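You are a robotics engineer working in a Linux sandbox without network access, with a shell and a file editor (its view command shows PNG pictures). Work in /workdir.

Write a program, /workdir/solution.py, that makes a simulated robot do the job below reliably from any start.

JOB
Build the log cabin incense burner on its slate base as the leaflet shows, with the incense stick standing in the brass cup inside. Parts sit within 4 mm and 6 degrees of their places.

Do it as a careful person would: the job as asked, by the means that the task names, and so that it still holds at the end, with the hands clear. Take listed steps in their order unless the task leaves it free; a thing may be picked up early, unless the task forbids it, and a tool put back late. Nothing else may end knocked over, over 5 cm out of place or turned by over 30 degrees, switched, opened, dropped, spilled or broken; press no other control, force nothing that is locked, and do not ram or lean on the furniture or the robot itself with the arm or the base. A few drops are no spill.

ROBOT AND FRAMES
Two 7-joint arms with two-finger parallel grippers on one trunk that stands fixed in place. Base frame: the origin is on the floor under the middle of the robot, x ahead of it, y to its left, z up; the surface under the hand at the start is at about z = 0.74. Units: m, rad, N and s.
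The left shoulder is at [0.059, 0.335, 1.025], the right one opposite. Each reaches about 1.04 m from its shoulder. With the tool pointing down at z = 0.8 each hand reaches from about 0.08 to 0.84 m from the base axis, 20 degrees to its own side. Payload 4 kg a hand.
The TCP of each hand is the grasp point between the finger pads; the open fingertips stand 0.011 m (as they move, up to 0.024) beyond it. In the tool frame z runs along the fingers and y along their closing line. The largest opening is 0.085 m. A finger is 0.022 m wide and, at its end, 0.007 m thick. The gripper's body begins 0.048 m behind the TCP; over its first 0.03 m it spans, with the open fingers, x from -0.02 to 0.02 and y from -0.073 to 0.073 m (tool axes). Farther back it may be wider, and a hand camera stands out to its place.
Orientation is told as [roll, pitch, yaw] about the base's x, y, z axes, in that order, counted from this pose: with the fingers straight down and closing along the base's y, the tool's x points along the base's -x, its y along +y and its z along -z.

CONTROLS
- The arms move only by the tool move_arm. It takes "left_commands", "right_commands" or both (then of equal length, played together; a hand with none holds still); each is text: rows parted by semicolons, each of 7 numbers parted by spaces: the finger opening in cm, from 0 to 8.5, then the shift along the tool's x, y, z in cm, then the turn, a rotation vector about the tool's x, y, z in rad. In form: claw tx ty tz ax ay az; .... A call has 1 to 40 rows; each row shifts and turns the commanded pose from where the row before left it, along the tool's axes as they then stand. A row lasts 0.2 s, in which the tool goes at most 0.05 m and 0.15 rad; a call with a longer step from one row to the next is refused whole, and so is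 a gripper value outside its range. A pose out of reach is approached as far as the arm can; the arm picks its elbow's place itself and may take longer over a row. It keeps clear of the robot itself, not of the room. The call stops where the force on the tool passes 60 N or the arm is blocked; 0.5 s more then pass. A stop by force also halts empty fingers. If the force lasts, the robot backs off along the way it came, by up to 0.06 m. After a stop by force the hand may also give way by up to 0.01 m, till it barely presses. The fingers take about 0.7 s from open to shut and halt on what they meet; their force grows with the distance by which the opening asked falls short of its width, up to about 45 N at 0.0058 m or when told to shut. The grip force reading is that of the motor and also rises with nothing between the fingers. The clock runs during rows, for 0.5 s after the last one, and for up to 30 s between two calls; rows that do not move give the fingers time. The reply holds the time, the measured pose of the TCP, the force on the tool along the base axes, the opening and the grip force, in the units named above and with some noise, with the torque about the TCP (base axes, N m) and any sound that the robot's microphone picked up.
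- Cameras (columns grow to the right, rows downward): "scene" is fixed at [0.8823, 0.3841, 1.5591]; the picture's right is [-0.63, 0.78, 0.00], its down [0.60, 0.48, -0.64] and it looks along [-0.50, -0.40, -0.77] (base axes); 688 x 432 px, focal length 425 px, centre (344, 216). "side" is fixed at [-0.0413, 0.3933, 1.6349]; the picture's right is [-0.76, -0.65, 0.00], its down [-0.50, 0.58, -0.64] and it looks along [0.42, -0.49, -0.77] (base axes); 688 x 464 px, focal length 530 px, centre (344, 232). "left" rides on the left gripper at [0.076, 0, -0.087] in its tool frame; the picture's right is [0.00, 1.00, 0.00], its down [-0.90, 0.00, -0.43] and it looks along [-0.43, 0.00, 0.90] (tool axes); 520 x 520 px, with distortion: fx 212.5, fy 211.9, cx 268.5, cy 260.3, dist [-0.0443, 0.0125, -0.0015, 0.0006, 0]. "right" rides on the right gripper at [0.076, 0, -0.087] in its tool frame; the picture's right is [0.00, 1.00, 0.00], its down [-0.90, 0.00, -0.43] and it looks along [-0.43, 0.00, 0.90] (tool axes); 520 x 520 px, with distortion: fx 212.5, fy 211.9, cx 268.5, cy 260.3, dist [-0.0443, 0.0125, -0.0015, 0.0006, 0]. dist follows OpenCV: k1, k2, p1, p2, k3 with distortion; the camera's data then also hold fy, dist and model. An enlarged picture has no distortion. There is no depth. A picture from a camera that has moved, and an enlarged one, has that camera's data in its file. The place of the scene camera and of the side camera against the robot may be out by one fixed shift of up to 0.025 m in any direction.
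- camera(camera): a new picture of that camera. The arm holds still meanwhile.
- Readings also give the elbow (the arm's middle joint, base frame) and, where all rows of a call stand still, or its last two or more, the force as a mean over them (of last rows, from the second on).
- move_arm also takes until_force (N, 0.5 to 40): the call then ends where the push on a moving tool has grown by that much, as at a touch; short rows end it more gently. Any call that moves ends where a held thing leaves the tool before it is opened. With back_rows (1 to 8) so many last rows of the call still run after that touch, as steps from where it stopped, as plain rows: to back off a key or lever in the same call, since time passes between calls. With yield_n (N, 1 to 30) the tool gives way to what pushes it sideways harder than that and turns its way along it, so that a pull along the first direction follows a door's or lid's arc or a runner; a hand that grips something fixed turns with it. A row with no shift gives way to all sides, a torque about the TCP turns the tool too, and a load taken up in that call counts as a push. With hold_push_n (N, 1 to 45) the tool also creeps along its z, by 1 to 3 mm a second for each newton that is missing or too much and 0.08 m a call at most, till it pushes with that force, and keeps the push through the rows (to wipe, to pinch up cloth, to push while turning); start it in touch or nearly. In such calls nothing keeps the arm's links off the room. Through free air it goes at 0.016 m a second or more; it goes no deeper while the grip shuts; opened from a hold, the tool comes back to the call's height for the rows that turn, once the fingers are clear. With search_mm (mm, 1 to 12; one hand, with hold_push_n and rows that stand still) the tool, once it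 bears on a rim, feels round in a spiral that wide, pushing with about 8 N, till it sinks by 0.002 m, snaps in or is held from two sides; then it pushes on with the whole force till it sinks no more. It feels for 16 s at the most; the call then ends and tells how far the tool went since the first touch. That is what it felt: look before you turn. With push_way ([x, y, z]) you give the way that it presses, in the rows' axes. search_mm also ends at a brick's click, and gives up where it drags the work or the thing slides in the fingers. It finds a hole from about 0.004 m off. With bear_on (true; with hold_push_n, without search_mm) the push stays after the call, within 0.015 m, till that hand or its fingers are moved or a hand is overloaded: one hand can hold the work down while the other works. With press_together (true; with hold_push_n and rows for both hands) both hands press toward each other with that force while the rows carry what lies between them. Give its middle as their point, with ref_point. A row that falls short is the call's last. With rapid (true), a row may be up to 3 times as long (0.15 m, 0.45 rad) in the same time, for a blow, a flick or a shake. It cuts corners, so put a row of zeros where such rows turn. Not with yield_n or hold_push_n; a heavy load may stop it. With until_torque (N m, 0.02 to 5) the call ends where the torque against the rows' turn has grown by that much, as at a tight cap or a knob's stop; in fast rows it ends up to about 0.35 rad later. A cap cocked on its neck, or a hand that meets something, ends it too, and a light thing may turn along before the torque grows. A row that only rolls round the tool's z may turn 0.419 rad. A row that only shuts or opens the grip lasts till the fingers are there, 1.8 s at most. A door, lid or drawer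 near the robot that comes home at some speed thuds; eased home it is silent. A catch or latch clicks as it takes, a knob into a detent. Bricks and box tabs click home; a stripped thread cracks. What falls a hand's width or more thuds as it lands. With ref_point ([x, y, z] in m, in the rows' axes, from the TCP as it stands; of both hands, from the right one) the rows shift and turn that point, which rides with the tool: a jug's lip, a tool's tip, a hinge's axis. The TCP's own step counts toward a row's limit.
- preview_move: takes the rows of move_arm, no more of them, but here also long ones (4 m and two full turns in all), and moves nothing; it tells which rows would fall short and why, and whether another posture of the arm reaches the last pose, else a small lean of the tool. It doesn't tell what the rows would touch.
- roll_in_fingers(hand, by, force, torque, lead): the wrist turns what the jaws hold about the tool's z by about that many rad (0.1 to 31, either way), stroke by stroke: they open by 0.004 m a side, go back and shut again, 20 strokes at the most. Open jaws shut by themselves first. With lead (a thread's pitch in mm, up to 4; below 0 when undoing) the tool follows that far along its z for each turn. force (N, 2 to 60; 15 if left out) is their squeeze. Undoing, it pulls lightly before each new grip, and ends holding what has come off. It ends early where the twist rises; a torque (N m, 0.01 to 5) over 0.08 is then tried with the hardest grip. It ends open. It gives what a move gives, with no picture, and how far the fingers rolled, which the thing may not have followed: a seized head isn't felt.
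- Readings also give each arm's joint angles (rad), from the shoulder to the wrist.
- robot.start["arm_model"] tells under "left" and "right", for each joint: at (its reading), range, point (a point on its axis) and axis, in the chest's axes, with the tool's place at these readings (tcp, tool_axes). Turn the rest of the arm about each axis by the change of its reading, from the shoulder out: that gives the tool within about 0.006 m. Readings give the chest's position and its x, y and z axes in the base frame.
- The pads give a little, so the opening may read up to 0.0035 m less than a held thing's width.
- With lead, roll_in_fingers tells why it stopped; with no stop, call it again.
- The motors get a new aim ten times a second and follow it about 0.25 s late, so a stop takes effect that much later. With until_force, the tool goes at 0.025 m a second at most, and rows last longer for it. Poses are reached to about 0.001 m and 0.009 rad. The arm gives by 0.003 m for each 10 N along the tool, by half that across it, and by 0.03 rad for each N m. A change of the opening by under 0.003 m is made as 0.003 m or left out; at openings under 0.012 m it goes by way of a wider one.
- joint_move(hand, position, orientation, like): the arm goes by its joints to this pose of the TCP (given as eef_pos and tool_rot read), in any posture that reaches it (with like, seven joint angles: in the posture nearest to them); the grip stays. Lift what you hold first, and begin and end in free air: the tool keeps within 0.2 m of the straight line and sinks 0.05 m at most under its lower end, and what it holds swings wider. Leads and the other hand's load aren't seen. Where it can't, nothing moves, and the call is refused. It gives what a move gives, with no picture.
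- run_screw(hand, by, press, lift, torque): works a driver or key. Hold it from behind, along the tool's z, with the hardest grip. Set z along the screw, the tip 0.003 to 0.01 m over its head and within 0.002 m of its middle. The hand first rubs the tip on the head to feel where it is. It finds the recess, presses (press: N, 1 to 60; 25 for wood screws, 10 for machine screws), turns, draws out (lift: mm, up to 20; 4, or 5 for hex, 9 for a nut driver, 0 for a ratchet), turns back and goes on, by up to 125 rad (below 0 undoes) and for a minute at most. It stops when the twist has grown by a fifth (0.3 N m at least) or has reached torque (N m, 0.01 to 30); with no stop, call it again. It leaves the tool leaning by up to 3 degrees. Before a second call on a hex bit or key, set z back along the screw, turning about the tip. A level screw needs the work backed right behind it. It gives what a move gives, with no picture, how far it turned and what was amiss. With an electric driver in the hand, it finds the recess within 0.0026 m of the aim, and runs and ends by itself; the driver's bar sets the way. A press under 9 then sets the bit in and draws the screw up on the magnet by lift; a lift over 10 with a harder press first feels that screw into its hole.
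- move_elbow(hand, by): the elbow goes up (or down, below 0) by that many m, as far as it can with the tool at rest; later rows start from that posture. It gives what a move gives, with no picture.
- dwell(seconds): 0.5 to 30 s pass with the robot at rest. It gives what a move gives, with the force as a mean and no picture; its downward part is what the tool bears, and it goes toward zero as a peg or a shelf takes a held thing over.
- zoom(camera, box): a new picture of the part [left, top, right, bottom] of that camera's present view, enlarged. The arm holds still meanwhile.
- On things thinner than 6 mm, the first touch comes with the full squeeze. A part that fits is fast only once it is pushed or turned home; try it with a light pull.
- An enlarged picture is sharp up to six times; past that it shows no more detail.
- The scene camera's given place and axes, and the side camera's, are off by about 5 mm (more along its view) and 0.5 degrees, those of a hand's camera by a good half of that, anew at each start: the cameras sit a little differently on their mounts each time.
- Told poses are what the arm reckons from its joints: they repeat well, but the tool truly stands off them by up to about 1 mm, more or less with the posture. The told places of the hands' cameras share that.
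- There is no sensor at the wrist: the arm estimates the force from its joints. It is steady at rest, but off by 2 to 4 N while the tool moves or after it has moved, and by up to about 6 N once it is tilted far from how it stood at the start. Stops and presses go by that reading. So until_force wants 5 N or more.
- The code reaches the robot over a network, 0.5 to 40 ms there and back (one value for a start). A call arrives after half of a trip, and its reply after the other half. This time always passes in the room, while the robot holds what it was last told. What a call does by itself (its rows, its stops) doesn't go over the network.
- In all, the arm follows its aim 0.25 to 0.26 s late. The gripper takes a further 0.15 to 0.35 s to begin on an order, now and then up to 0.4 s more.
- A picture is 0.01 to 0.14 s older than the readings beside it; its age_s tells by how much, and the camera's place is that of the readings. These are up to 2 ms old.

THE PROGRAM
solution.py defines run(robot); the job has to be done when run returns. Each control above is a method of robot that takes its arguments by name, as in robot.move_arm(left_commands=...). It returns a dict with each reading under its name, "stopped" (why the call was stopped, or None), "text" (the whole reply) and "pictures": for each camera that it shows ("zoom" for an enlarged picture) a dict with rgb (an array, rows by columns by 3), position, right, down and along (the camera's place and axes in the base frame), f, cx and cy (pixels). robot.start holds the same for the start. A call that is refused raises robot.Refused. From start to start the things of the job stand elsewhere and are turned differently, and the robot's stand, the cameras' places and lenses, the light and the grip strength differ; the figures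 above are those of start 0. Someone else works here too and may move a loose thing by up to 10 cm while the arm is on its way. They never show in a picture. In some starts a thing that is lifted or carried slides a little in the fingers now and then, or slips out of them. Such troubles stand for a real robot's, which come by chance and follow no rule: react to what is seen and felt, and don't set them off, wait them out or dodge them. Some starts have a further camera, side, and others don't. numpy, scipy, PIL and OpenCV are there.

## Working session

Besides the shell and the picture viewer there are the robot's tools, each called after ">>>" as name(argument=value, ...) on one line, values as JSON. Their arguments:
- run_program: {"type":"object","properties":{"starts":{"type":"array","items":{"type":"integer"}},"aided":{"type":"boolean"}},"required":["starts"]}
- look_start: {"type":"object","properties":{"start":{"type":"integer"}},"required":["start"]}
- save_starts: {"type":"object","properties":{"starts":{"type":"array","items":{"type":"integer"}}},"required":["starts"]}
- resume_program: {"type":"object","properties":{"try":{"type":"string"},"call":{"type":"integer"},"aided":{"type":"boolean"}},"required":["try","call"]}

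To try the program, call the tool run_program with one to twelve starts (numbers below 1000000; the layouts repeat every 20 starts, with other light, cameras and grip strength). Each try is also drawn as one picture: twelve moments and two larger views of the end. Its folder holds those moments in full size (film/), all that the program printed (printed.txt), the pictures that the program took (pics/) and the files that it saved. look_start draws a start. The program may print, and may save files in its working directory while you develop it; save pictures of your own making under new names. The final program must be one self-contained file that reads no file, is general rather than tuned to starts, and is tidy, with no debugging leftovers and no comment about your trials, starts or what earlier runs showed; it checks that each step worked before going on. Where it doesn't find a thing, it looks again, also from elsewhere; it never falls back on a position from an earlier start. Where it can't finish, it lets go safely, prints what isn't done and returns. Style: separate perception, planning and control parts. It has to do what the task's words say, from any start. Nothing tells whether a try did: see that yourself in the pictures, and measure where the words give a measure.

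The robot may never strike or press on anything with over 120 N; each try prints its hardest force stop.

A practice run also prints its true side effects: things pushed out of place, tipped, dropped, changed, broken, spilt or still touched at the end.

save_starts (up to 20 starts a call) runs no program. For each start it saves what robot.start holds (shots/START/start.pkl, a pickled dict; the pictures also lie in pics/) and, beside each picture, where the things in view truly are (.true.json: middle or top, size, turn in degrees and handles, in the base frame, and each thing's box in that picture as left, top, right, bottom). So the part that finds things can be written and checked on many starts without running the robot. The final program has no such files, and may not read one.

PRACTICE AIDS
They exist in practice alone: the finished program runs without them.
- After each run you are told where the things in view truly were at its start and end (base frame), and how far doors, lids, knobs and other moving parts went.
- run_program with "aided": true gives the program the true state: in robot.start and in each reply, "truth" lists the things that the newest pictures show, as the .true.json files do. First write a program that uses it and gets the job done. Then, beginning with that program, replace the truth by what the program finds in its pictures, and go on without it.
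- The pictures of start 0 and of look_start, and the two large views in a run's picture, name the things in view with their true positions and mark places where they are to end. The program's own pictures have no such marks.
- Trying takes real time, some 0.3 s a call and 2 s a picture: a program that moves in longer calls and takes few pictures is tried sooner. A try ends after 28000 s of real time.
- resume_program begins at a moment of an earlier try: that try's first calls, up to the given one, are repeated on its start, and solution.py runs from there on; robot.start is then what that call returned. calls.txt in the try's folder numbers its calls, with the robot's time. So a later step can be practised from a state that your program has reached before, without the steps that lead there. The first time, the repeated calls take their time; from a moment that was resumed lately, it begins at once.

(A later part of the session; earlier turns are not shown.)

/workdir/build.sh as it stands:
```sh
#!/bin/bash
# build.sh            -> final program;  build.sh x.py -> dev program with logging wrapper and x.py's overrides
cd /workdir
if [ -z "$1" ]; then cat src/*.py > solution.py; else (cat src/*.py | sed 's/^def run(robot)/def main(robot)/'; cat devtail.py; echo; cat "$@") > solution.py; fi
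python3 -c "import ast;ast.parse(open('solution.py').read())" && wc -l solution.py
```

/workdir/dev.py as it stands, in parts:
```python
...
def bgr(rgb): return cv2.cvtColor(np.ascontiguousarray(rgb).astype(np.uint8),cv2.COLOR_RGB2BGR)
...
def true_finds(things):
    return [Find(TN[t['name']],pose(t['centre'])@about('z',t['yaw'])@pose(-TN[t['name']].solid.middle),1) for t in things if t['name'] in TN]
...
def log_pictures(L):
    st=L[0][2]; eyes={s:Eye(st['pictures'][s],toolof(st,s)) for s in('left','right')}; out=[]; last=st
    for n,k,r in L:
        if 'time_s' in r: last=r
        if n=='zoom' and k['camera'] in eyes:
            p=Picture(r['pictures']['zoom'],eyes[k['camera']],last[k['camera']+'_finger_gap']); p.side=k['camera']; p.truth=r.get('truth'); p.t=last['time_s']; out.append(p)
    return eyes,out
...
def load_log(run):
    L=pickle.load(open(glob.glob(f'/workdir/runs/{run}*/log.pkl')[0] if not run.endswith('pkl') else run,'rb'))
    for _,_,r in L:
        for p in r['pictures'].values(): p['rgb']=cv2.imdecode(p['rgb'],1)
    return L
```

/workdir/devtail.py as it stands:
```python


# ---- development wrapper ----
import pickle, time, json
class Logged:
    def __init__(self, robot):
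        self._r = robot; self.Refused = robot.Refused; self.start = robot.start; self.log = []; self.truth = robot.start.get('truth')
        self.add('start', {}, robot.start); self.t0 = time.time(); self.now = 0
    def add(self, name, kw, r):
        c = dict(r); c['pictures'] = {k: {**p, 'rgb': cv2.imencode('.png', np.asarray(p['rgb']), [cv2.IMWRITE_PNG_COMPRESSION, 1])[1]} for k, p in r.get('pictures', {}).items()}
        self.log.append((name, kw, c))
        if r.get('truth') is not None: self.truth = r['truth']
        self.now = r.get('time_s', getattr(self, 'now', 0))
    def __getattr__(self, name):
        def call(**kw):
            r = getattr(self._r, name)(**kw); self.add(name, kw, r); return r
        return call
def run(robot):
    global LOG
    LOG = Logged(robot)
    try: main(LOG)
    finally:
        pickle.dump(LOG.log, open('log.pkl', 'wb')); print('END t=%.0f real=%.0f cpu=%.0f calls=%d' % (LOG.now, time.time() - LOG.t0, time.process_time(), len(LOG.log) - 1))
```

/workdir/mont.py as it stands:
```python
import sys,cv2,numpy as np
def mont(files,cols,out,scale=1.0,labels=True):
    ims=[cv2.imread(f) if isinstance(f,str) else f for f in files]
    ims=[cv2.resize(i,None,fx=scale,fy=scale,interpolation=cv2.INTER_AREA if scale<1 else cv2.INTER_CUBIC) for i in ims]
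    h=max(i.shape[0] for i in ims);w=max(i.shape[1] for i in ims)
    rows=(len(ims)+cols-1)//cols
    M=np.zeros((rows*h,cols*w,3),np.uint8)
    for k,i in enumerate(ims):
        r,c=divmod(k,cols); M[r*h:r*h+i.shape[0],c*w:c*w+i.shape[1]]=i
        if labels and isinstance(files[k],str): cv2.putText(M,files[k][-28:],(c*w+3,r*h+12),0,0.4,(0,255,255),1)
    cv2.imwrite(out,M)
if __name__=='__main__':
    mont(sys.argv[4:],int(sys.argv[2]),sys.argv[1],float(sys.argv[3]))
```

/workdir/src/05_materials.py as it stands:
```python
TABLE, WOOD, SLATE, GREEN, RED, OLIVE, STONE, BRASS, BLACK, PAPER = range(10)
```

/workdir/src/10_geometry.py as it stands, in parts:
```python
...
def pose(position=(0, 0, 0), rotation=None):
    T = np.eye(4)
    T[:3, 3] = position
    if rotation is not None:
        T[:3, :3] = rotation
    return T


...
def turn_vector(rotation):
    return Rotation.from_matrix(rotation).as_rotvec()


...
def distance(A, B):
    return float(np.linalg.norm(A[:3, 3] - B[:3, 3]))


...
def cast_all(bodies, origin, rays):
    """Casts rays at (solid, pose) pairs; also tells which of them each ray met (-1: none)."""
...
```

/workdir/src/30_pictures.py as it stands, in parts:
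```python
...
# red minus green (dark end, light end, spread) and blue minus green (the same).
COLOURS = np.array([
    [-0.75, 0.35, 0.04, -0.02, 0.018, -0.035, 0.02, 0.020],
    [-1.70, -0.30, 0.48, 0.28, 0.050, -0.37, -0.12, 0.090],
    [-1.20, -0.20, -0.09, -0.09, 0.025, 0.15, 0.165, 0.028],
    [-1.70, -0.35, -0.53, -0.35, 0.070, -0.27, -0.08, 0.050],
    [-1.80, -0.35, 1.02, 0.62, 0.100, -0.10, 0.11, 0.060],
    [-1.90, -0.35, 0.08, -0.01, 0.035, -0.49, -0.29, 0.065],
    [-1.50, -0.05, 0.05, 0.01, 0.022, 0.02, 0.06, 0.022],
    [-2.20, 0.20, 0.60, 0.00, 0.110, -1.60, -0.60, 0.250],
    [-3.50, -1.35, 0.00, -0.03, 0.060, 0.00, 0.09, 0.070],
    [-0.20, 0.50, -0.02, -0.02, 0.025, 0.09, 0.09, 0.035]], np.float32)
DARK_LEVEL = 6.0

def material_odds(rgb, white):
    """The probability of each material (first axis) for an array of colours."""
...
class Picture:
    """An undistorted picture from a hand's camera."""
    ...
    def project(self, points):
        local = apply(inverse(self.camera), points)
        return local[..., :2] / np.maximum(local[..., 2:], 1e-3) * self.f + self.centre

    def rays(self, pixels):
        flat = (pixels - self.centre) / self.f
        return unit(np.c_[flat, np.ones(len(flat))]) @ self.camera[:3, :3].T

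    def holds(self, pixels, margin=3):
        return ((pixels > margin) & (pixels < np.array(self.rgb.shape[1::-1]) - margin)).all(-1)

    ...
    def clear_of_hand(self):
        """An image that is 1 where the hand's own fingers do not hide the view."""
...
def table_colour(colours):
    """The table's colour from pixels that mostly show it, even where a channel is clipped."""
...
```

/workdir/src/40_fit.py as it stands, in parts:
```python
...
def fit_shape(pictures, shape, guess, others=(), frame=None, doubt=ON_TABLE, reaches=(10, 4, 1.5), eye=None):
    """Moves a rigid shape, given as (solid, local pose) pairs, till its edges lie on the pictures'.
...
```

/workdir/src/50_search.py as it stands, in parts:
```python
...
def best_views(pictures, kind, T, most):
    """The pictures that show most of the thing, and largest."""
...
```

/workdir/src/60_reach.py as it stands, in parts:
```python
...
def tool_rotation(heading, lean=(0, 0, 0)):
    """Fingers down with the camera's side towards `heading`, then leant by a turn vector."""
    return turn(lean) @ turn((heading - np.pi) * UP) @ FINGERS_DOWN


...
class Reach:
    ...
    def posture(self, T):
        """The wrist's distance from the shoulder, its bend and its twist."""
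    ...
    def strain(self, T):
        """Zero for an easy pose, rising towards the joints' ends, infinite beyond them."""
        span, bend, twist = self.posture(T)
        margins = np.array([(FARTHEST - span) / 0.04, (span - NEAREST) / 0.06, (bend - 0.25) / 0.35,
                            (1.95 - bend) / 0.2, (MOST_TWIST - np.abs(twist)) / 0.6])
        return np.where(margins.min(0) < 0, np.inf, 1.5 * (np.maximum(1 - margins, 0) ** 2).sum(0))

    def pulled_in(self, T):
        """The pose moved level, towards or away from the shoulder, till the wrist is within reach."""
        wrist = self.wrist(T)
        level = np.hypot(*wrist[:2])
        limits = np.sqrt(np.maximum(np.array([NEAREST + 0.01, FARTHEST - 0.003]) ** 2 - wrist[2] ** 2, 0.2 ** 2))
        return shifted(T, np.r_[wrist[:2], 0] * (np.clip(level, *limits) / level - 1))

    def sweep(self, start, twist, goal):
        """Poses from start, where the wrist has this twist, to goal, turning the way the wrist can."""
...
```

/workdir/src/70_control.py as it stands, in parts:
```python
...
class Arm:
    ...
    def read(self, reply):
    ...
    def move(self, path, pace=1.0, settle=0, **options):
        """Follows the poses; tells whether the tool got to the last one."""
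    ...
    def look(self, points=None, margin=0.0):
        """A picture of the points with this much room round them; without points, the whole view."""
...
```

```bash
cd /workdir && python3 t7.py 007_start1 >/dev/null; cat > t8.py <<'E'
from dev import *
import dev
for off in (0.5,0.0,-0.5):
  def sample(self,pixels,image=None):
    return cv2.remap(self.rgb if image is None else image,(pixels-off).astype(np.float32),None,cv2.INTER_LINEAR,borderMode=cv2.BORDER_REPLICATE)
  Picture.sample=sample
  for run in ['007_start%d'%i for i in range(4)]:
    L=load_log(run); eyes,P=log_pictures(L)
    tb=[f for f in true_finds(L[0][2]['truth']) if f.kind is BASE][0].pose
    out=[]
    for s,e in eyes.items():
        mine=[p for p in P if p.side==s]; p=[q for q in mine if q.f<210][1]
        g=np.dstack(np.meshgrid(np.arange(.4,.7,.005),np.arange(-.3,.3,.005),[0.74])).reshape(-1,3); px=p.project(g); px=px[p.holds(px)]
        e.white=table_colour(p.sample(px[None])[0])
        f=fit_shape(mine,BASE.shape,tb,eye=e,reaches=(12,6,3,1.5,1.2))
        ind=[fit_shape([q],BASE.shape,f.pose,reaches=(3,1.5,1.2),doubt=np.array([.03,.03,.01,.001,.001,.1])) for q in mine]
        d=np.array([(i.pose[:3,3]-f.pose[:3,3])*1000 for i in ind if i.score>0.7])
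        out+=[np.round((f.pose-tb)[:3,3]*1000,1),np.round(e.error*1000,1),np.round(d.std(0),2)]
    print(off,*out)
E
python3 t8.py
```

```text
0.5 [0.2 0.5 0.4] [-2.5 -2.1 -2.4 -3.1 -3.3 -3.9] [0.54 1.46 1.35] [-0.7 -0.4 -0.5] [-0.7 -1.4 -5.8  3.2  3.5 -1.4] [1.08 2.38 2.02]
0.5 [-0.7 -1.  -0.1] [ 2.2 -1.2 -0.6 -1.  -3.2 -4.2] [0.63 2.   2.01] [-0.  -0.4  1. ] [-0.2 -0.1  5.1  1.7 -4.  -2.2] [0.68 0.56 0.51]
0.5 [ 1.2 -1.   0.1] [ 1.  -1.4  0.4  0.5 -9.6 -6. ] [0.44 0.97 1.27] [ 0.8 -0.8  0.7] [ 1.9 -2.1 -1.1 -0.9 -3.3 -3.3] [0.23 0.52 0.48]
0.5 [-1.8  0.4  0.7] [ 0.1  2.5  2.8 -0.3 -5.   2.1] [0.61 0.91 0.91] [-0.5  1.4  1.3] [-0.5 -1.6  3.4  0.3 -3.8  3.7] [0.55 0.77 0.75]
0.0 [0.3 0.6 0.4] [-2.5 -2.2 -2.6 -5.3 -2.2 -3.4] [0.55 1.24 1.2 ] [-0.6 -0.5 -0.7] [-0.9 -1.8 -6.1  0.2  5.9 -0.9] [0.69 1.99 1.55]
0.0 [-0.7 -1.  -0.3] [ 2.1 -1.9 -0.7 -5.2 -1.1 -4.9] [0.52 1.71 1.69] [-0.  -0.4  0.8] [-0.2 -0.4  4.9 -0.9 -2.6 -2.3] [0.54 0.77 0.67]
0.0 [ 1.2 -1.1 -0.1] [ 0.9 -1.9  0.2 -3.  -7.6 -6.7] [0.23 0.75 0.79] [ 0.8 -0.8  0.5] [ 1.8 -2.5 -1.3 -3.8 -1.7 -3.2] [0.26 0.76 0.61]
0.0 [-1.8  0.4  0.6] [ 0.1  2.3  2.6 -2.5 -4.   2.7] [0.61 0.81 1.02] [-0.4  1.4  1. ] [-0.8 -2.   3.2 -2.5 -1.6  4.2] [0.38 0.88 0.98]
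-0.5 [0.3 0.6 0.3] [-2.5 -2.5 -2.8 -7.5 -1.1 -2.9] [0.53 1.1  1.19] [-0.6 -0.5 -0.8] [-1.3 -2.2 -6.3 -2.8  8.6 -0.3] [0.45 1.74 1.67]
-0.5 [-0.7 -1.  -0.5] [ 2.1 -2.  -0.9 -7.1  0.3 -4.7] [0.29 1.4  1.26] [-0.1 -0.4  0.7] [-0.1 -0.7  4.8 -3.4 -1.2 -2.5] [0.52 1.03 0.93]
-0.5 [ 1.2 -1.1 -0.3] [ 0.8 -2.4  0.1 -6.1 -5.7 -6.7] [0.14 0.38 0.31] [ 0.8 -0.8  0.3] [ 1.6 -2.9 -1.5 -6.8  0.2 -3. ] [0.35 1.19 0.97]
-0.5 [-1.8  0.4  0.7] [ 0.2  2.3  2.3 -4.2 -3.4  3.3] [0.69 0.96 1.32] [-0.4  1.4  0.9] [-1.2 -2.3  3.1 -5.2  1.3  4.8] [0.43 1.03 1.44]
```

View /workdir/m1.png

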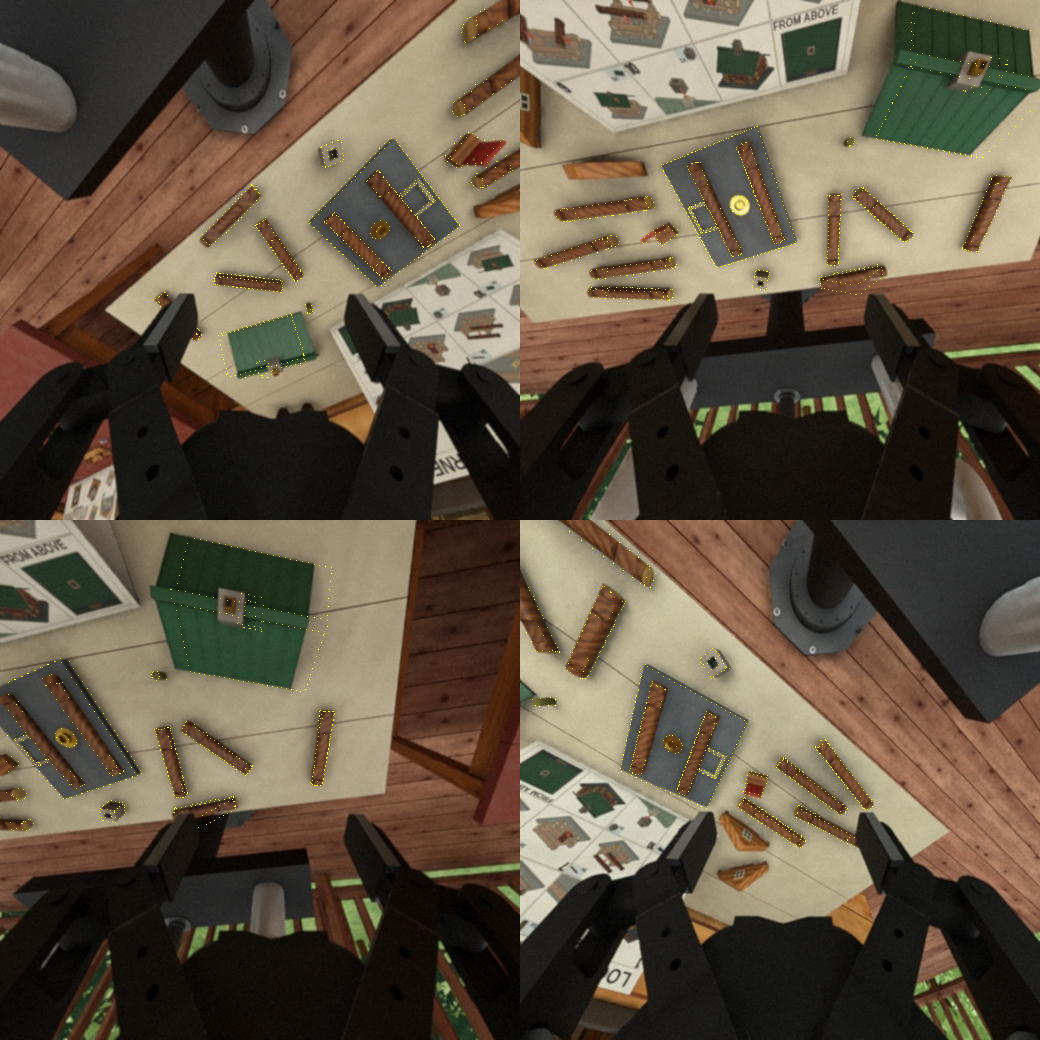

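```bash
cd /workdir && cat > x_survey.py <<'E'
def view_pose(arm, spot, height, twist, lean=0.0):
    bearing = np.arctan2(*(spot[:2] - arm.reach.shoulder[:2])[::-1])
    R = tool_rotation(bearing - twist, -lean * np.array([-np.sin(bearing), np.cos(bearing), 0]))
    camera = np.r_[spot[:2], 0.74 + height]
    return arm.reach.pulled_in(pose(camera - R @ arm.eye.mount[:3, 3], R))
def main(robot):
    arms = {s: Arm(robot, s) for s in ('left', 'right')}
    base = np.array([t['centre'] for t in robot.start['truth'] if t['name'] == 'slate base'][0])
    def go(arm, T):
        ok = arm.move(arm.reach.sweep(arm.tool, arm.twist, T)[1:], settle=0)
        if not ok or not np.isfinite(arm.reach.strain(T)): print(arm.side, ok, robot.now, np.round(arm.reach.posture(T), 2), arm.stopped)
    def view(arm, spot, h, twist, lean=0.0, rad=0.27):
        go(arm, view_pose(arm, np.array(spot), h, twist, lean))
        for k in range(3):
            if k: arm.read(robot.dwell(seconds=0.5))
            if h > 0.3: arm.look()
            else: arm.look(np.array([[*spot[:2], 0.75]]), 0.16)
    def park(arm, s): go(arm, pose((0.38, 0.62 * s, 1.05), tool_rotation(s * 0.7)))
    park(arms['left'], 1)
    for side, s in (('right', -1), ('left', 1)):
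        a = arms[side]
        view(a, (0.45, 0.08 * s), 0.42, 1.8 * s)
        view(a, base, 0.24, 2.0 * s)
        view(a, base, 0.24, -1.6 * s)
        view(a, base, 0.22, 0, 0.3)
        view(a, (0.68, 0.1 * s), 0.44, -0.3 * s, 0.25)
        view(a, (0.68, 0.4 * s), 0.44, 0, 0.2)
        view(a, (0.44, 0.42 * s), 0.42, 0)
        if s < 0: park(a, s)
E
./build.sh x_survey.py
```

```text
910 solution.py
```

>>> run_program(starts=[4,5], aided=true)

```text
start 4: the program ran to its end; ended at 75 s after 86 calls; force stops 0; side effects: none; picture: runs/008_start4/film.png
truly, at the start (base frame, m): slate base middle [0.538, 0.041, 0.754], turned -76.0 degrees; incense stick middle [0.305, -0.09, 0.755], turned -21.0 degrees; short notched log middle [0.415, -0.154, 0.753], turned 0.0 degrees; long notched log middle [0.289, 0.355, 0.753], turned -87.0 degrees; short notched log middle [0.387, -0.222, 0.753], turned -6.0 degrees; long notched log middle [0.429, 0.341, 0.753], turned -80.0 degrees; short notched log middle [0.403, -0.307, 0.753], turned -170.0 degrees; long notched log middle [0.353, 0.383, 0.753], turned 87.0 degrees; short notched log middle [0.452, -0.433, 0.753], turned -91.0 degrees; long notched log middle [0.714, 0.2, 0.753], turned 89.0 degrees; cabin gable middle [0.598, 0.268, 0.772], turned 79.0 degrees; cabin gable middle [0.605, 0.471, 0.772], turned -152.0 degrees; cabin doorway middle [0.375, -0.084, 0.768], turned 139.0 degrees; cabin roof middle [0.599, -0.264, 0.786], turned -90.0 degrees; stone chimney middle [0.361, -0.018, 0.757], turned 99.0 degrees; log cabin leaflet middle [0.857, 0.054, 0.873], turned -90.0 degrees
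truly, at the end (base frame, m): slate base middle [0.538, 0.041, 0.754], turned -76.0 degrees; incense stick middle [0.305, -0.09, 0.755], turned -21.0 degrees; short notched log middle [0.415, -0.154, 0.753], turned 0.0 degrees; long notched log middle [0.289, 0.355, 0.753], turned -87.0 degrees; short notched log middle [0.387, -0.222, 0.753], turned -6.0 degrees; long notched log middle [0.429, 0.341, 0.753], turned -80.0 degrees; short notched log middle [0.403, -0.307, 0.753], turned -170.0 degrees; long notched log middle [0.353, 0.383, 0.753], turned 87.0 degrees; short notched log middle [0.452, -0.433, 0.753], turned -91.0 degrees; long notched log middle [0.714, 0.2, 0.753], turned 89.0 degrees; cabin gable middle [0.598, 0.268, 0.772], turned 79.0 degrees; cabin gable middle [0.605, 0.471, 0.772], turned -152.0 degrees; cabin doorway middle [0.375, -0.084, 0.768], turned 139.0 degrees; cabin roof middle [0.599, -0.264, 0.786], turned -90.0 degrees; stone chimney middle [0.361, -0.018, 0.757], turned 99.0 degrees
END t=75 real=140 cpu=3 calls=86

start 5: the program ran to its end; ended at 78 s after 86 calls; force stops 0; side effects: none; picture: runs/008_start5/film.png
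truly, at the start (base frame, m): slate base middle [0.538, -0.089, 0.754], turned -92.0 degrees; incense stick middle [0.299, 0.088, 0.755], turned 25.0 degrees; short notched log middle [0.334, -0.138, 0.753], turned 165.0 degrees; long notched log middle [0.291, 0.252, 0.753], turned -84.0 degrees; short notched log middle [0.329, -0.248, 0.753], turned -11.0 degrees; long notched log middle [0.342, 0.23, 0.753], turned -90.0 degrees; short notched log middle [0.272, -0.461, 0.753], turned -100.0 degrees; long notched log middle [0.41, 0.232, 0.753], turned -89.0 degrees; short notched log middle [0.38, -0.452, 0.753], turned 89.0 degrees; long notched log middle [0.462, 0.219, 0.753], turned -90.0 degrees; cabin gable middle [0.533, 0.267, 0.772], turned -93.0 degrees; cabin gable middle [0.604, 0.181, 0.772], turned 111.0 degrees; cabin doorway middle [0.235, 0.255, 0.768], turned 92.0 degrees; cabin roof middle [0.544, -0.361, 0.786], turned -100.0 degrees; stone chimney middle [0.382, -0.055, 0.757], turned -67.0 degrees; log cabin leaflet middle [0.787, 0.063, 0.873], turned -84.0 degrees
truly, at the end (base frame, m): slate base middle [0.538, -0.089, 0.754], turned -92.0 degrees; incense stick middle [0.299, 0.088, 0.755], turned 25.0 degrees; short notched log middle [0.334, -0.138, 0.753], turned 165.0 degrees; long notched log middle [0.291, 0.252, 0.753], turned -84.0 degrees; short notched log middle [0.329, -0.248, 0.753], turned -11.0 degrees; long notched log middle [0.342, 0.23, 0.753], turned -90.0 degrees; short notched log middle [0.272, -0.461, 0.753], turned -100.0 degrees; long notched log middle [0.41, 0.232, 0.753], turned -89.0 degrees; short notched log middle [0.38, -0.452, 0.753], turned 89.0 degrees; long notched log middle [0.462,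 0.219, 0.753], turned -90.0 degrees; cabin gable middle [0.533, 0.267, 0.772], turned -93.0 degrees; cabin gable middle [0.604, 0.181, 0.772], turned 111.0 degrees; cabin doorway middle [0.235, 0.255, 0.768], turned 92.0 degrees; cabin roof middle [0.544, -0.361, 0.786], turned -100.0 degrees; stone chimney middle [0.382, -0.055, 0.757], turned -67.0 degrees
END t=78 real=144 cpu=3 calls=86
```

```bash
cd /workdir && cat > t8.py <<'E'
from dev import *
np.set_printoptions(linewidth=200,suppress=True)
for run in ['008_start4','008_start5']:
  L=load_log(run); eyes,P=log_pictures(L)
  tb=[f for f in true_finds(L[0][2]['truth']) if f.kind is BASE][0].pose
  print('settle mm',[(round(distance(P[i].told,P[i+2].told)*1000,1),round(distance(P[i+1].told,P[i+2].told)*1000,1)) for i in range(0,len(P),3)])
  print('settle mrad',[(round(np.linalg.norm(turn_vector(P[i].told[:3,:3].T@P[i+2].told[:3,:3]))*1000,1),round(np.linalg.norm(turn_vector(P[i+1].told[:3,:3].T@P[i+2].told[:3,:3]))*1000,1)) for i in range(0,len(P),3)])
  for off,k in ((0.5,0),(0.5,1),(0.5,2),(0,2),(-0.5,2)):
    def sample(self,pixels,image=None):
        return cv2.remap(self.rgb if image is None else image,(pixels-off).astype(np.float32),None,cv2.INTER_LINEAR,borderMode=cv2.BORDER_REPLICATE)
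    Picture.sample=sample
    out=[]
    for s,e in eyes.items():
        e.error=np.zeros(6)
        mine=[p for p in P[k::3] if p.side==s]; p=mine[0]
        g=np.dstack(np.meshgrid(np.arange(.4,.7,.005),np.arange(-.3,.3,.005),[0.74])).reshape(-1,3); px=p.project(g); px=px[p.holds(px)]
        e.white=table_colour(p.sample(px[None])[0])
        f=fit_shape(mine,BASE.shape,tb,eye=e,reaches=(12,6,3,1.5,1.2))
        ind=[fit_shape([q],BASE.shape,f.pose,reaches=(3,1.5,1.2),doubt=np.array([.03,.03,.0003,.001,.001,.1])) for q in mine]
        d=np.array([(i.pose[:3,3]-f.pose[:3,3])*1000 for i in ind if i.score>0.7])
        out+=[np.round((f.pose-tb)[:3,3]*1000,1),np.round(e.error*1000,1),np.round(np.linalg.norm(d,axis=1),1)]
    print(off,k,*out)
E
python3 t8.py
```

```text
settle mm [(0.4, 0.1), (0.9, 0.1), (0.3, 0.0), (0.4, 0.1), (0.7, 0.0), (0.2, 0.1), (2.1, 0.0), (0.3, 0.1), (1.3, 0.0), (0.5, 0.0), (0.2, 0.1), (1.0, 0.1), (0.6, 0.1), (0.4, 0.0)]
settle mrad [(np.float64(1.3), np.float64(0.2)), (np.float64(2.9), np.float64(0.1)), (np.float64(2.3), np.float64(0.1)), (np.float64(2.2), np.float64(0.2)), (np.float64(3.4), np.float64(0.0)), (np.float64(3.3), np.float64(0.2)), (np.float64(6.9), np.float64(0.1)), (np.float64(3.3), np.float64(0.1)), (np.float64(1.9), np.float64(0.2)), (np.float64(3.9), np.float64(0.1)), (np.float64(3.1), np.float64(0.1)), (np.float64(3.0), np.float64(0.2)), (np.float64(3.7), np.float64(0.2)), (np.float64(3.7), np.float64(0.2))]
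0.5 0 [ 0.5 -1.9  0.4] [ 0.1 -4.1  0.  -1.3 -1.6 -2.2] [0.7 0.1 0.2 0.3 0.3 0.4 0.8] [-0.3 -1.   0.3] [-0.9 -1.  -2.5  1.4 -0.4  1.1] [0.6 0.4 0.4 0.2 0.6 1.8 1.2]
0.5 1 [ 0.5 -1.6  0.6] [ 0.  -3.5  0.1 -0.  -2.1 -1.7] [0.2 0.1 0.2 0.2 0.3 0.2 1.2] [-0.4 -1.   0.5] [-1.2 -0.9 -2.6  1.3  1.4  1.3] [0.4 0.1 0.1 0.1 0.8 1.3 1.8]
0.5 2 [ 0.5 -1.6  0.6] [ 0.1 -3.5  0.1 -0.2 -2.4 -1.9] [0.2 0.1 0.2 0.2 0.2 0.2 1.1] [-0.4 -1.   0.4] [-1.3 -1.  -2.6  1.1  1.5  1.5] [0.4 0.1 0.1 0.1 0.8 1.3 1.8]
0 2 [ 0.5 -1.6  0.5] [ 0.1 -3.8 -0.1 -2.7 -1.  -1.5] [0.2 0.2 0.3 0.2 0.4 0.2 0.8] [-0.4 -1.   0.6] [-1.3 -1.2 -3.  -1.5  3.   1.6] [0.4 0.1 0.1 0.1 0.7 1.5 1.5]
-0.5 2 [ 0.5 -1.6  0.4] [ 0.  -4.1 -0.2 -5.1  0.4 -1. ] [0.5 0.3 0.4 0.3 0.9 0.2 0.6] [-0.5 -1.   0.7] [-1.3 -1.4 -3.4 -3.9  4.6  1.7] [0.6 0.1 0.1 0.2 1.  1.5 1.3]
settle mm [(0.6, 0.1), (1.0, 0.1), (0.2, 0.0), (0.6, 0.0), (0.9, 0.1), (0.4, 0.1), (0.1, 0.1), (1.6, 0.1), (0.2, 0.1), (0.7, 0.0), (0.4, 0.1), (1.1, 0.1), (1.1, 0.1), (0.0, 0.0)]
settle mrad [(np.float64(2.9), np.float64(0.0)), (np.float64(2.5), np.float64(0.1)), (np.float64(0.9), np.float64(0.1)), (np.float64(3.4), np.float64(0.0)), (np.float64(2.5), np.float64(0.2)), (np.float64(3.3), np.float64(0.2)), (np.float64(0.1), np.float64(0.1)), (np.float64(3.9), np.float64(0.1)), (np.float64(2.7), np.float64(0.2)), (np.float64(3.2), np.float64(0.0)), (np.float64(4.0), np.float64(0.1)), (np.float64(4.2), np.float64(0.2)), (np.float64(2.6), np.float64(0.2)), (np.float64(0.3), np.float64(0.0))]
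0.5 0 [ 0.1 -1.2  0.3] [-0.1  1.   5.9 -0.5 -0.2 -3.3] [0.3 0.2 0.2 0.2 0.9 2.  2. ] [ 0.  -0.2  0.9] [ 1.5 -0.6  3.  -0.5 -0.2  2.2] [0.4 0.1 0.1 0.2 0.1 0.2 0. ]
0.5 1 [ 0.1 -1.3  0.4] [-0.4  1.3  5.8  0.4  0.6 -2.9] [0.4 0.2 0.1 0.2 1.1 3.2 2.3] [ 0.1 -0.2  1.1] [ 1.5 -0.4  3.   0.4 -0.2  1.8] [0.6 0.2 0.1 0.3 0.7 0.4 0.1]
0.5 2 [ 0.1 -1.2  0.3] [-0.6  1.4  5.9  0.6  0.9 -2.7] [0.4 0.2 0.1 0.1 1.1 3.6 2.6] [ 0.1 -0.2  1. ] [ 1.5 -0.4  3.1  0.7 -0.1  1.6] [0.6 0.2 0.1 0.3 0.7 0.5 0.1]
0 2 [ 0.1 -1.2  0.3] [-0.4  1.2  5.7 -1.5  1.1 -2.5] [0.7 0.2 0.2 0.1 0.4 2.8 1.9] [ 0.1 -0.2  1.1] [ 1.4 -0.5  2.7 -1.3  1.3  1.5] [1.  0.2 0.1 0.3 0.5 0.5 0.3]
-0.5 2 [ 0.1 -1.1  0.4] [-0.3  1.2  5.4 -3.2  1.9 -1.9] [0.8 0.2 0.2 0.1 0.6 2.5 1.5] [ 0.  -0.2  1.2] [ 1.4 -0.5  2.3 -3.2  2.9  1.4] [1.4 0.2 0.1 0.4 0.6 0.7 0.5]
```

```bash
cd /workdir && cat >> dev.py <<'E'
np.set_printoptions(linewidth=200,suppress=True)
def log_truth(L):
    seen={}
    for _,_,r in L:
        for t in r.get('truth') or []: seen[(t['name'],tuple(t['centre']))]=t
    return true_finds(seen.values())
def survey_log(run):
    L=load_log(run); eyes,P=log_pictures(L); truth=log_truth(L)
    if run.startswith('008'): P=P[1::3]
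    tb=[t for t in truth if t.kind is BASE][0].pose
    for s,e in eyes.items():
        mine=[p for p in P if p.side==s]; p=[q for q in mine if q.f<210][1 if run.startswith('007') else 0]
        g=np.dstack(np.meshgrid(np.arange(.4,.7,.005),np.arange(-.3,.3,.005),[0.74])).reshape(-1,3); px=p.project(g); px=px[p.holds(px)]
        e.white=table_colour(p.sample(px[None])[0])
        f=fit_shape(mine,BASE.shape,tb,eye=e,reaches=(12,6,3,1.5,1.2))
    return P,truth,Find(BASE,f.pose,1)
def colour_samples(p,bodies,rng,n=400):
    u,v=np.meshgrid(np.arange(0,520,4)+.5,np.arange(0,520,4)+.5); px=np.c_[u.ravel(),v.ravel()]; r=p.rays(px); o=p.camera[:3,3]
    d,_,m,w=cast_all(bodies,o,r); X=o+r*((0.74-o[2])/np.minimum(r[:,2],-1e-3))[:,None]
    m=np.where((w<0)&~((X[:,0]>.38)&(X[:,0]<.75)&(np.abs(X[:,1])<.45)),-1,m).reshape(u.shape); m[p.clear_of_hand()[::4,::4]<.5]=-1
    out=[]
    for k in range(10):
        e=cv2.erode((m==k).astype(np.uint8),np.ones((3,3) if k not in(OLIVE,STONE,RED) or p.f>210 else (2,2)))>0
        c=p.rgb[::4,::4][e]
        if len(c): out.append((k,c[rng.permutation(len(c))[:n]],p.eye.white))
    return out
def colour_report(data):
  for k,n in enumerate('TABLE WOOD SLATE GREEN RED OLIVE STONE BRASS BLACK PAPER'.split()):
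    D=[(c,t) for kk,c,t in data if kk==k]
    if not D: continue
    f=np.vstack([np.log((c+6)/(t+6)) for c,t in D]);u=f[:,0]-f[:,1];v=f[:,2]-f[:,1];l=f.mean(1)
    odds=np.hstack([material_odds(c,t) for c,t in D]); print(n,len(f),np.round(odds.mean(1),2),end='\n   ')
    for a in np.arange(-2.4,0.6,0.3):
        s=(l>=a)&(l<a+0.3)
        if s.mean()>0.015: print('[%.2f %d%% u%.2f/%.3f v%.2f/%.3f]'%(a+.15,100*s.mean(),np.median(u[s]),1.48*np.median(np.abs(u[s]-np.median(u[s]))),np.median(v[s]),1.48*np.median(np.abs(v[s]-np.median(v[s])))),end=' ')
    print()
E
cat > t9.py <<'E'
from dev import *
rng=np.random.default_rng(0); data=[]
for run in ['007_start%d'%i for i in range(4)]+['008_start4','008_start5']:
    P,truth,base=survey_log(run)
    for p in P: data+=colour_samples(p,[(t.kind.solid,t.pose) for t in truth],rng)
colour_report(data); pickle.dump(data,open('col2.pkl','wb'))
E
python3 t9.py
```

```text
TABLE 33600 [0.9  0.01 0.   0.   0.   0.   0.04 0.   0.   0.05]
   [-0.45 2% u0.02/0.022 v-0.02/0.019] [-0.15 44% u0.00/0.009 v-0.01/0.013] [0.15 52% u-0.00/0.007 v0.01/0.011] 
WOOD 24653 [0.   0.95 0.   0.   0.   0.   0.   0.03 0.   0.  ]
   [-1.35 5% u0.46/0.042 v-0.35/0.094] [-1.05 17% u0.41/0.047 v-0.30/0.123] [-0.75 46% u0.35/0.051 v-0.20/0.105] [-0.45 28% u0.30/0.046 v-0.14/0.091] 
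SLATE 23107 [0.   0.   0.98 0.   0.   0.   0.   0.   0.   0.02]
   [-0.75 29% u-0.09/0.017 v0.16/0.020] [-0.45 67% u-0.08/0.014 v0.15/0.020] 
GREEN 15538 [0.   0.   0.   0.99 0.   0.   0.   0.   0.   0.  ]
   [-1.65 2% u-0.50/0.172 v-0.32/0.065] [-1.35 10% u-0.49/0.062 v-0.28/0.053] [-1.05 36% u-0.49/0.044 v-0.21/0.082] [-0.75 48% u-0.46/0.064 v-0.14/0.047] [-0.45 2% u-0.33/0.036 v-0.07/0.029] 
RED 528 [0.   0.04 0.   0.   0.92 0.   0.   0.01 0.   0.  ]
   [-1.65 9% u1.12/0.111 v-0.23/0.085] [-1.35 45% u1.06/0.119 v-0.15/0.066] [-1.05 14% u0.80/0.187 v-0.08/0.059] [-0.75 17% u0.77/0.100 v0.01/0.083] [-0.45 10% u0.67/0.117 v0.05/0.039] [-0.15 1% u0.44/0.142 v0.08/0.024] 
OLIVE 166 [0.03 0.   0.   0.   0.   0.96 0.   0.01 0.   0.  ]
   [-1.65 7% u0.08/0.045 v-0.46/0.045] [-1.35 25% u0.08/0.030 v-0.48/0.044] [-1.05 28% u0.05/0.020 v-0.50/0.048] [-0.75 23% u0.03/0.011 v-0.48/0.071] [-0.45 12% u0.02/0.014 v-0.29/0.068] 
STONE 3896 [0.26 0.   0.   0.   0.   0.03 0.51 0.   0.05 0.14]
   [-2.25 1% u0.13/0.074 v-0.09/0.085] [-1.65 1% u0.09/0.063 v-0.02/0.080] [-1.35 4% u0.11/0.031 v-0.13/0.054] [-1.05 9% u0.10/0.029 v-0.10/0.045] [-0.75 14% u0.05/0.030 v-0.00/0.046] [-0.45 15% u0.03/0.016 v0.03/0.026] [-0.15 45% u0.01/0.009 v0.05/0.015] [0.15 4% u0.00/0.007 v0.06/0.012] 
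BRASS 5942 [0.01 0.   0.01 0.   0.   0.03 0.   0.9  0.   0.03]
   [-1.95 1% u0.45/0.081 v-1.97/0.281] [-1.65 4% u0.39/0.075 v-2.04/0.399] [-1.35 8% u0.34/0.049 v-1.33/0.271] [-1.05 13% u0.29/0.034 v-1.17/0.124] [-0.75 20% u0.24/0.023 v-1.07/0.091] [-0.45 24% u0.20/0.032 v-1.00/0.078] [-0.15 16% u0.13/0.052 v-0.78/0.190] [0.15 9% u-0.07/0.013 v-0.14/0.331] 
PAPER 21959 [0.12 0.04 0.03 0.1  0.   0.01 0.15 0.   0.02 0.52]
   [-1.35 3% u-0.19/0.280 v-0.12/0.061] [-1.05 11% u-0.10/0.362 v-0.11/0.076] [-0.75 6% u0.03/0.101 v-0.02/0.060] [-0.45 18% u-0.01/0.086 v0.01/0.059] [-0.15 11% u-0.02/0.019 v0.05/0.024] [0.15 48% u-0.03/0.010 v0.08/0.018] 
```

```bash
cd /workdir && python3 - <<'E'
s=open('src/30_pictures.py').read()
i=s.index('COLOURS = np.array([');j=s.index('DARK_LEVEL')
s=s[:i]+'''COLOURS = np.array([
    [-0.80, 0.35, 0.035, -0.015, 0.014, -0.045, 0.02, 0.017],
    [-1.70, -0.30, 0.51, 0.28, 0.055, -0.43, -0.11, 0.105],
    [-1.20, -0.20, -0.10, -0.08, 0.022, 0.16, 0.15, 0.026],
    [-1.70, -0.35, -0.54, -0.40, 0.070, -0.33, -0.07, 0.065],
    [-1.80, -0.35, 1.13, 0.62, 0.125, -0.20, 0.10, 0.075],
    [-1.90, -0.35, 0.10, 0.00, 0.035, -0.52, -0.36, 0.080],
    [-1.50, 0.20, 0.10, -0.005, 0.022, -0.09, 0.075, 0.025],
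    [-2.20, 0.20, 0.53, 0.05, 0.090, -1.80, -0.62, 0.230],
    [-3.50, -1.35, 0.00, -0.03, 0.070, 0.00, 0.06, 0.090],
    [-0.25, 0.45, -0.02, -0.035, 0.014, 0.06, 0.09, 0.020]], np.float32)
'''+s[j:]
open('src/30_pictures.py','w').write(s)
from dev import *
ims=[]
for run in ['007_start%d'%i for i in range(4)]+['008_start4','008_start5']:
    P,truth,base=survey_log(run)
    c=[t for t in truth if t.kind is CHIMNEY][0]
    for p in best_views([p for p in P if p.f<210],CHIMNEY,c.pose,2):
        u,v=p.project(c.pose[:3,3]+[0,0,.017]).astype(int); pad=np.pad(p.rgb,((30,30),(30,30),(0,0)))[v:v+60,u:u+60]
        o=material_odds(cv2.GaussianBlur(pad,(0,0),.7),p.eye.white)
        ims+= [cv2.resize(bgr(pad),(180,180),interpolation=cv2.INTER_CUBIC),cv2.resize((np.dstack([o[PAPER]+o[BLACK],o[TABLE]*.5,o[STONE]])*255).astype(np.uint8),(180,180),interpolation=0)]
mont(ims,8,'m1.png')
E
```

```text
(no output)
```

View /workdir/m1.png

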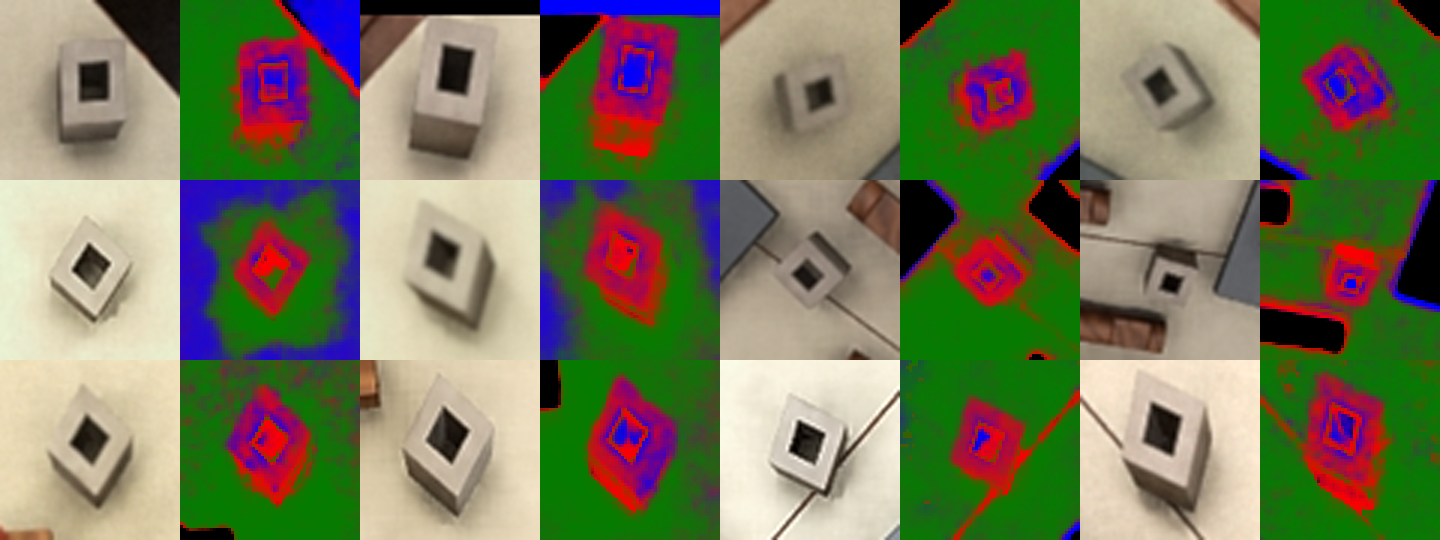

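```bash
cd /workdir && cat > t10.py <<'E'
from dev import *
data=pickle.load(open('col2.pkl','rb'))
by={}
for k,c,t in data:
    if k==TABLE: by.setdefault(tuple(np.round(t)),[]).append(c)
for t,cs in by.items():
    c=np.vstack(cs); f=np.log((c+6)/(np.array(t)+6)); 
    print(np.array(t),*['%d:%.2f/%.2f'%(a,np.median((f[:,0]-f[:,1])[s]),np.median((f[:,2]-f[:,1])[s])) for a in range(100,255,15) for s in [(c[:,1]>=a)&(c[:,1]<a+15)] if s.sum()>12])
E
python3 t10.py; python3 - <<'E'
import sys; sys.path.insert(0,'/workdir')
from dev import *
for i in range(20):
    st=pickle.load(open(f'/workdir/shots/{i}/start.pkl','rb'))
    for s in('left','right'):
        im=st['pictures'][s]['rgb']; h=np.bincount(im[...,0].ravel(),minlength=256)
        if h[235:].sum()>8000: print(i,s,h[196:].reshape(-1,4).sum(1), h[252:])
E
```

```text
[185. 172. 147.] 100:0.04/-0.04 115:0.02/-0.00 130:0.01/-0.00 145:0.01/0.00 160:0.00/0.00 175:-0.00/0.00 190:-0.01/0.01 205:-0.01/0.02 220:-0.01/0.02
[199. 184. 158.] 115:0.03/-0.02 130:0.02/-0.01 145:0.01/-0.01 160:0.01/-0.00 175:-0.00/0.00 190:-0.00/0.01 205:-0.01/0.01 220:-0.01/0.02 235:-0.01/0.03
[185. 177. 146.] 100:0.06/-0.03 115:0.02/-0.00 130:0.01/0.00 145:0.01/0.00 160:0.01/-0.00 175:-0.00/0.01 190:-0.00/0.01
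[174. 161. 131.] 100:0.03/-0.01 115:0.01/-0.00 130:0.01/-0.00 145:0.00/-0.00 160:-0.00/0.01 175:-0.01/0.01 190:-0.01/0.02
[210. 200. 166.] 130:0.03/-0.04 145:0.02/-0.04 160:0.01/-0.03 175:0.00/-0.03 190:-0.00/-0.01 205:-0.00/0.00 220:-0.00/0.01 235:-0.01/0.02
[219. 209. 176.] 130:0.03/-0.03 145:0.02/-0.05 160:0.01/-0.04 175:0.00/-0.02 190:0.00/-0.01 205:-0.00/0.00 220:-0.01/0.02 235:-0.05/0.03
[187. 173. 151.] 100:0.02/-0.02 115:0.02/-0.02 130:0.01/-0.01 145:0.01/-0.01 160:-0.00/-0.00 175:-0.01/0.01 190:-0.01/0.01 205:-0.01/0.01
[215. 207. 185.] 100:0.02/-0.04 115:0.01/-0.02 130:0.02/-0.01 145:0.02/-0.01 160:0.01/-0.01 175:0.01/-0.01 190:0.00/-0.00 205:-0.00/0.01 220:-0.01/0.02 235:-0.01/0.02
[211. 197. 159.] 115:0.04/-0.02 130:0.04/-0.03 145:0.03/-0.03 160:0.02/-0.03 175:0.01/-0.02 190:0.00/-0.00 205:0.00/0.01 220:-0.00/0.03
[211. 196. 164.] 115:0.04/-0.04 130:0.03/-0.03 145:0.02/-0.04 160:0.01/-0.03 175:0.01/-0.01 190:0.00/-0.00 205:-0.00/0.02 220:-0.00/0.03
[221. 213. 192.] 115:0.03/-0.04 130:0.02/-0.03 145:0.02/-0.03 160:0.01/-0.03 175:0.01/-0.03 190:0.00/-0.02 205:-0.00/-0.00 220:-0.01/0.00 235:-0.00/0.01 250:-0.03/0.02
[223. 205. 179.] 100:0.03/-0.03 115:0.03/-0.03 130:0.03/-0.03 145:0.02/-0.03 160:0.01/-0.03 175:0.01/-0.01 190:0.00/-0.00 205:0.00/0.00 220:-0.00/0.01 235:-0.02/0.02
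2 left [ 5538  6261  9123  5313  5180  6336  8094 10696 10258 11149 13682  3774    44     0     0] [0 0 0 0]
3 right [ 3513  4121  4690  6187  6224  7005  8033  9459 10511 12331 12185  5796  1145   281   181] [37 34 27 83]
4 right [ 3737  4006  4267  5223  6515  7746  8649 11513 18882 19631 14544  6673  3573  2262  5214] [ 424  532  718 3540]
5 left [ 6466  6146  5378  6253 10900 14423 11286  7119  5495  8596  7893  2118  1619   470    13] [9 2 2 0]
5 right [ 5557  5986  6377  7164  7595  7498  8554  8450  9860 11876 11966  9729  9187  5642  3071] [1125 1113  593  240]
6 left [ 2886  2676  2530  2519  2792  2773  2753  3031  3982  5149  6138  7016 10038 16286 60711] [ 6628  8268 10010 35805]
6 right [ 2093  2047  2293  2201  2487  3000  3833  4439  6136  6105  3789  3884  5059  6568 77747] [ 1931  4280 16474 55062]
7 right [ 4594  5161  6346  8318 12655 12989 10169  8262  4938  6935  4502  1579  1048   166     1] [1 0 0 0]
10 right [ 2889  2879  2605  2248  2091  2005  2122  2497  2988  3349  3815  4559  5929  9570 79905] [ 6030 10026 14250 49599]
11 left [ 3060  2878  2592  2510  2399  2563  2935  3740  3424  3572  4939  5764  7020  6021 71464] [ 1691  3254 14805 51714]
11 right [ 2322  2367  2714  2868  3004  3222  3212  2992  2954  3009  3116  3270  3405  4246 86531] [ 1255  3541 17724 64011]
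12 left [ 4401  5799  8261  8968  6853  6086  5671  6836 10347 12192 12626 10497  8070  6236  8192] [1351 1467 1514 3860]
12 right [ 3027  3290  3982  4655  5686  6328  6694  7451  9029 10808 13723 11031  6035  5097 12717] [1125 1600 2629 7363]
14 right [ 3754  3672  3855  4659  6319  8675  8327  8845 11576 13548 12469  6303  1489   995  4091] [ 330  405  585 2771]
15 right [ 6333  7514  7962  8826 10566 14552 19478 17406 11281 10216  7169  2262   440    51     2] [2 0 0 0]
16 right [3210 4224 5444 7511 6765 5449 3985 4414 5546 5293 6122 1323  345  118   18] [4 5 5 4]
17 left [ 3225  3728  4354  4526  5124  6463  9416 11166 15106 20928 18733  5657  3112  2237  5222] [ 443  578  799 3402]
17 right [ 4795  5781  6643  7623  8531 11477 14299 12433 11996 11581  7656  3185   836   230   103] [20 17 20 46]
18 left [7242 6755 7091 6535 6374 6906 5181 3730 4392 6824 9035 9556 8192 7012 9939] [1874 1881 1759 4425]
```

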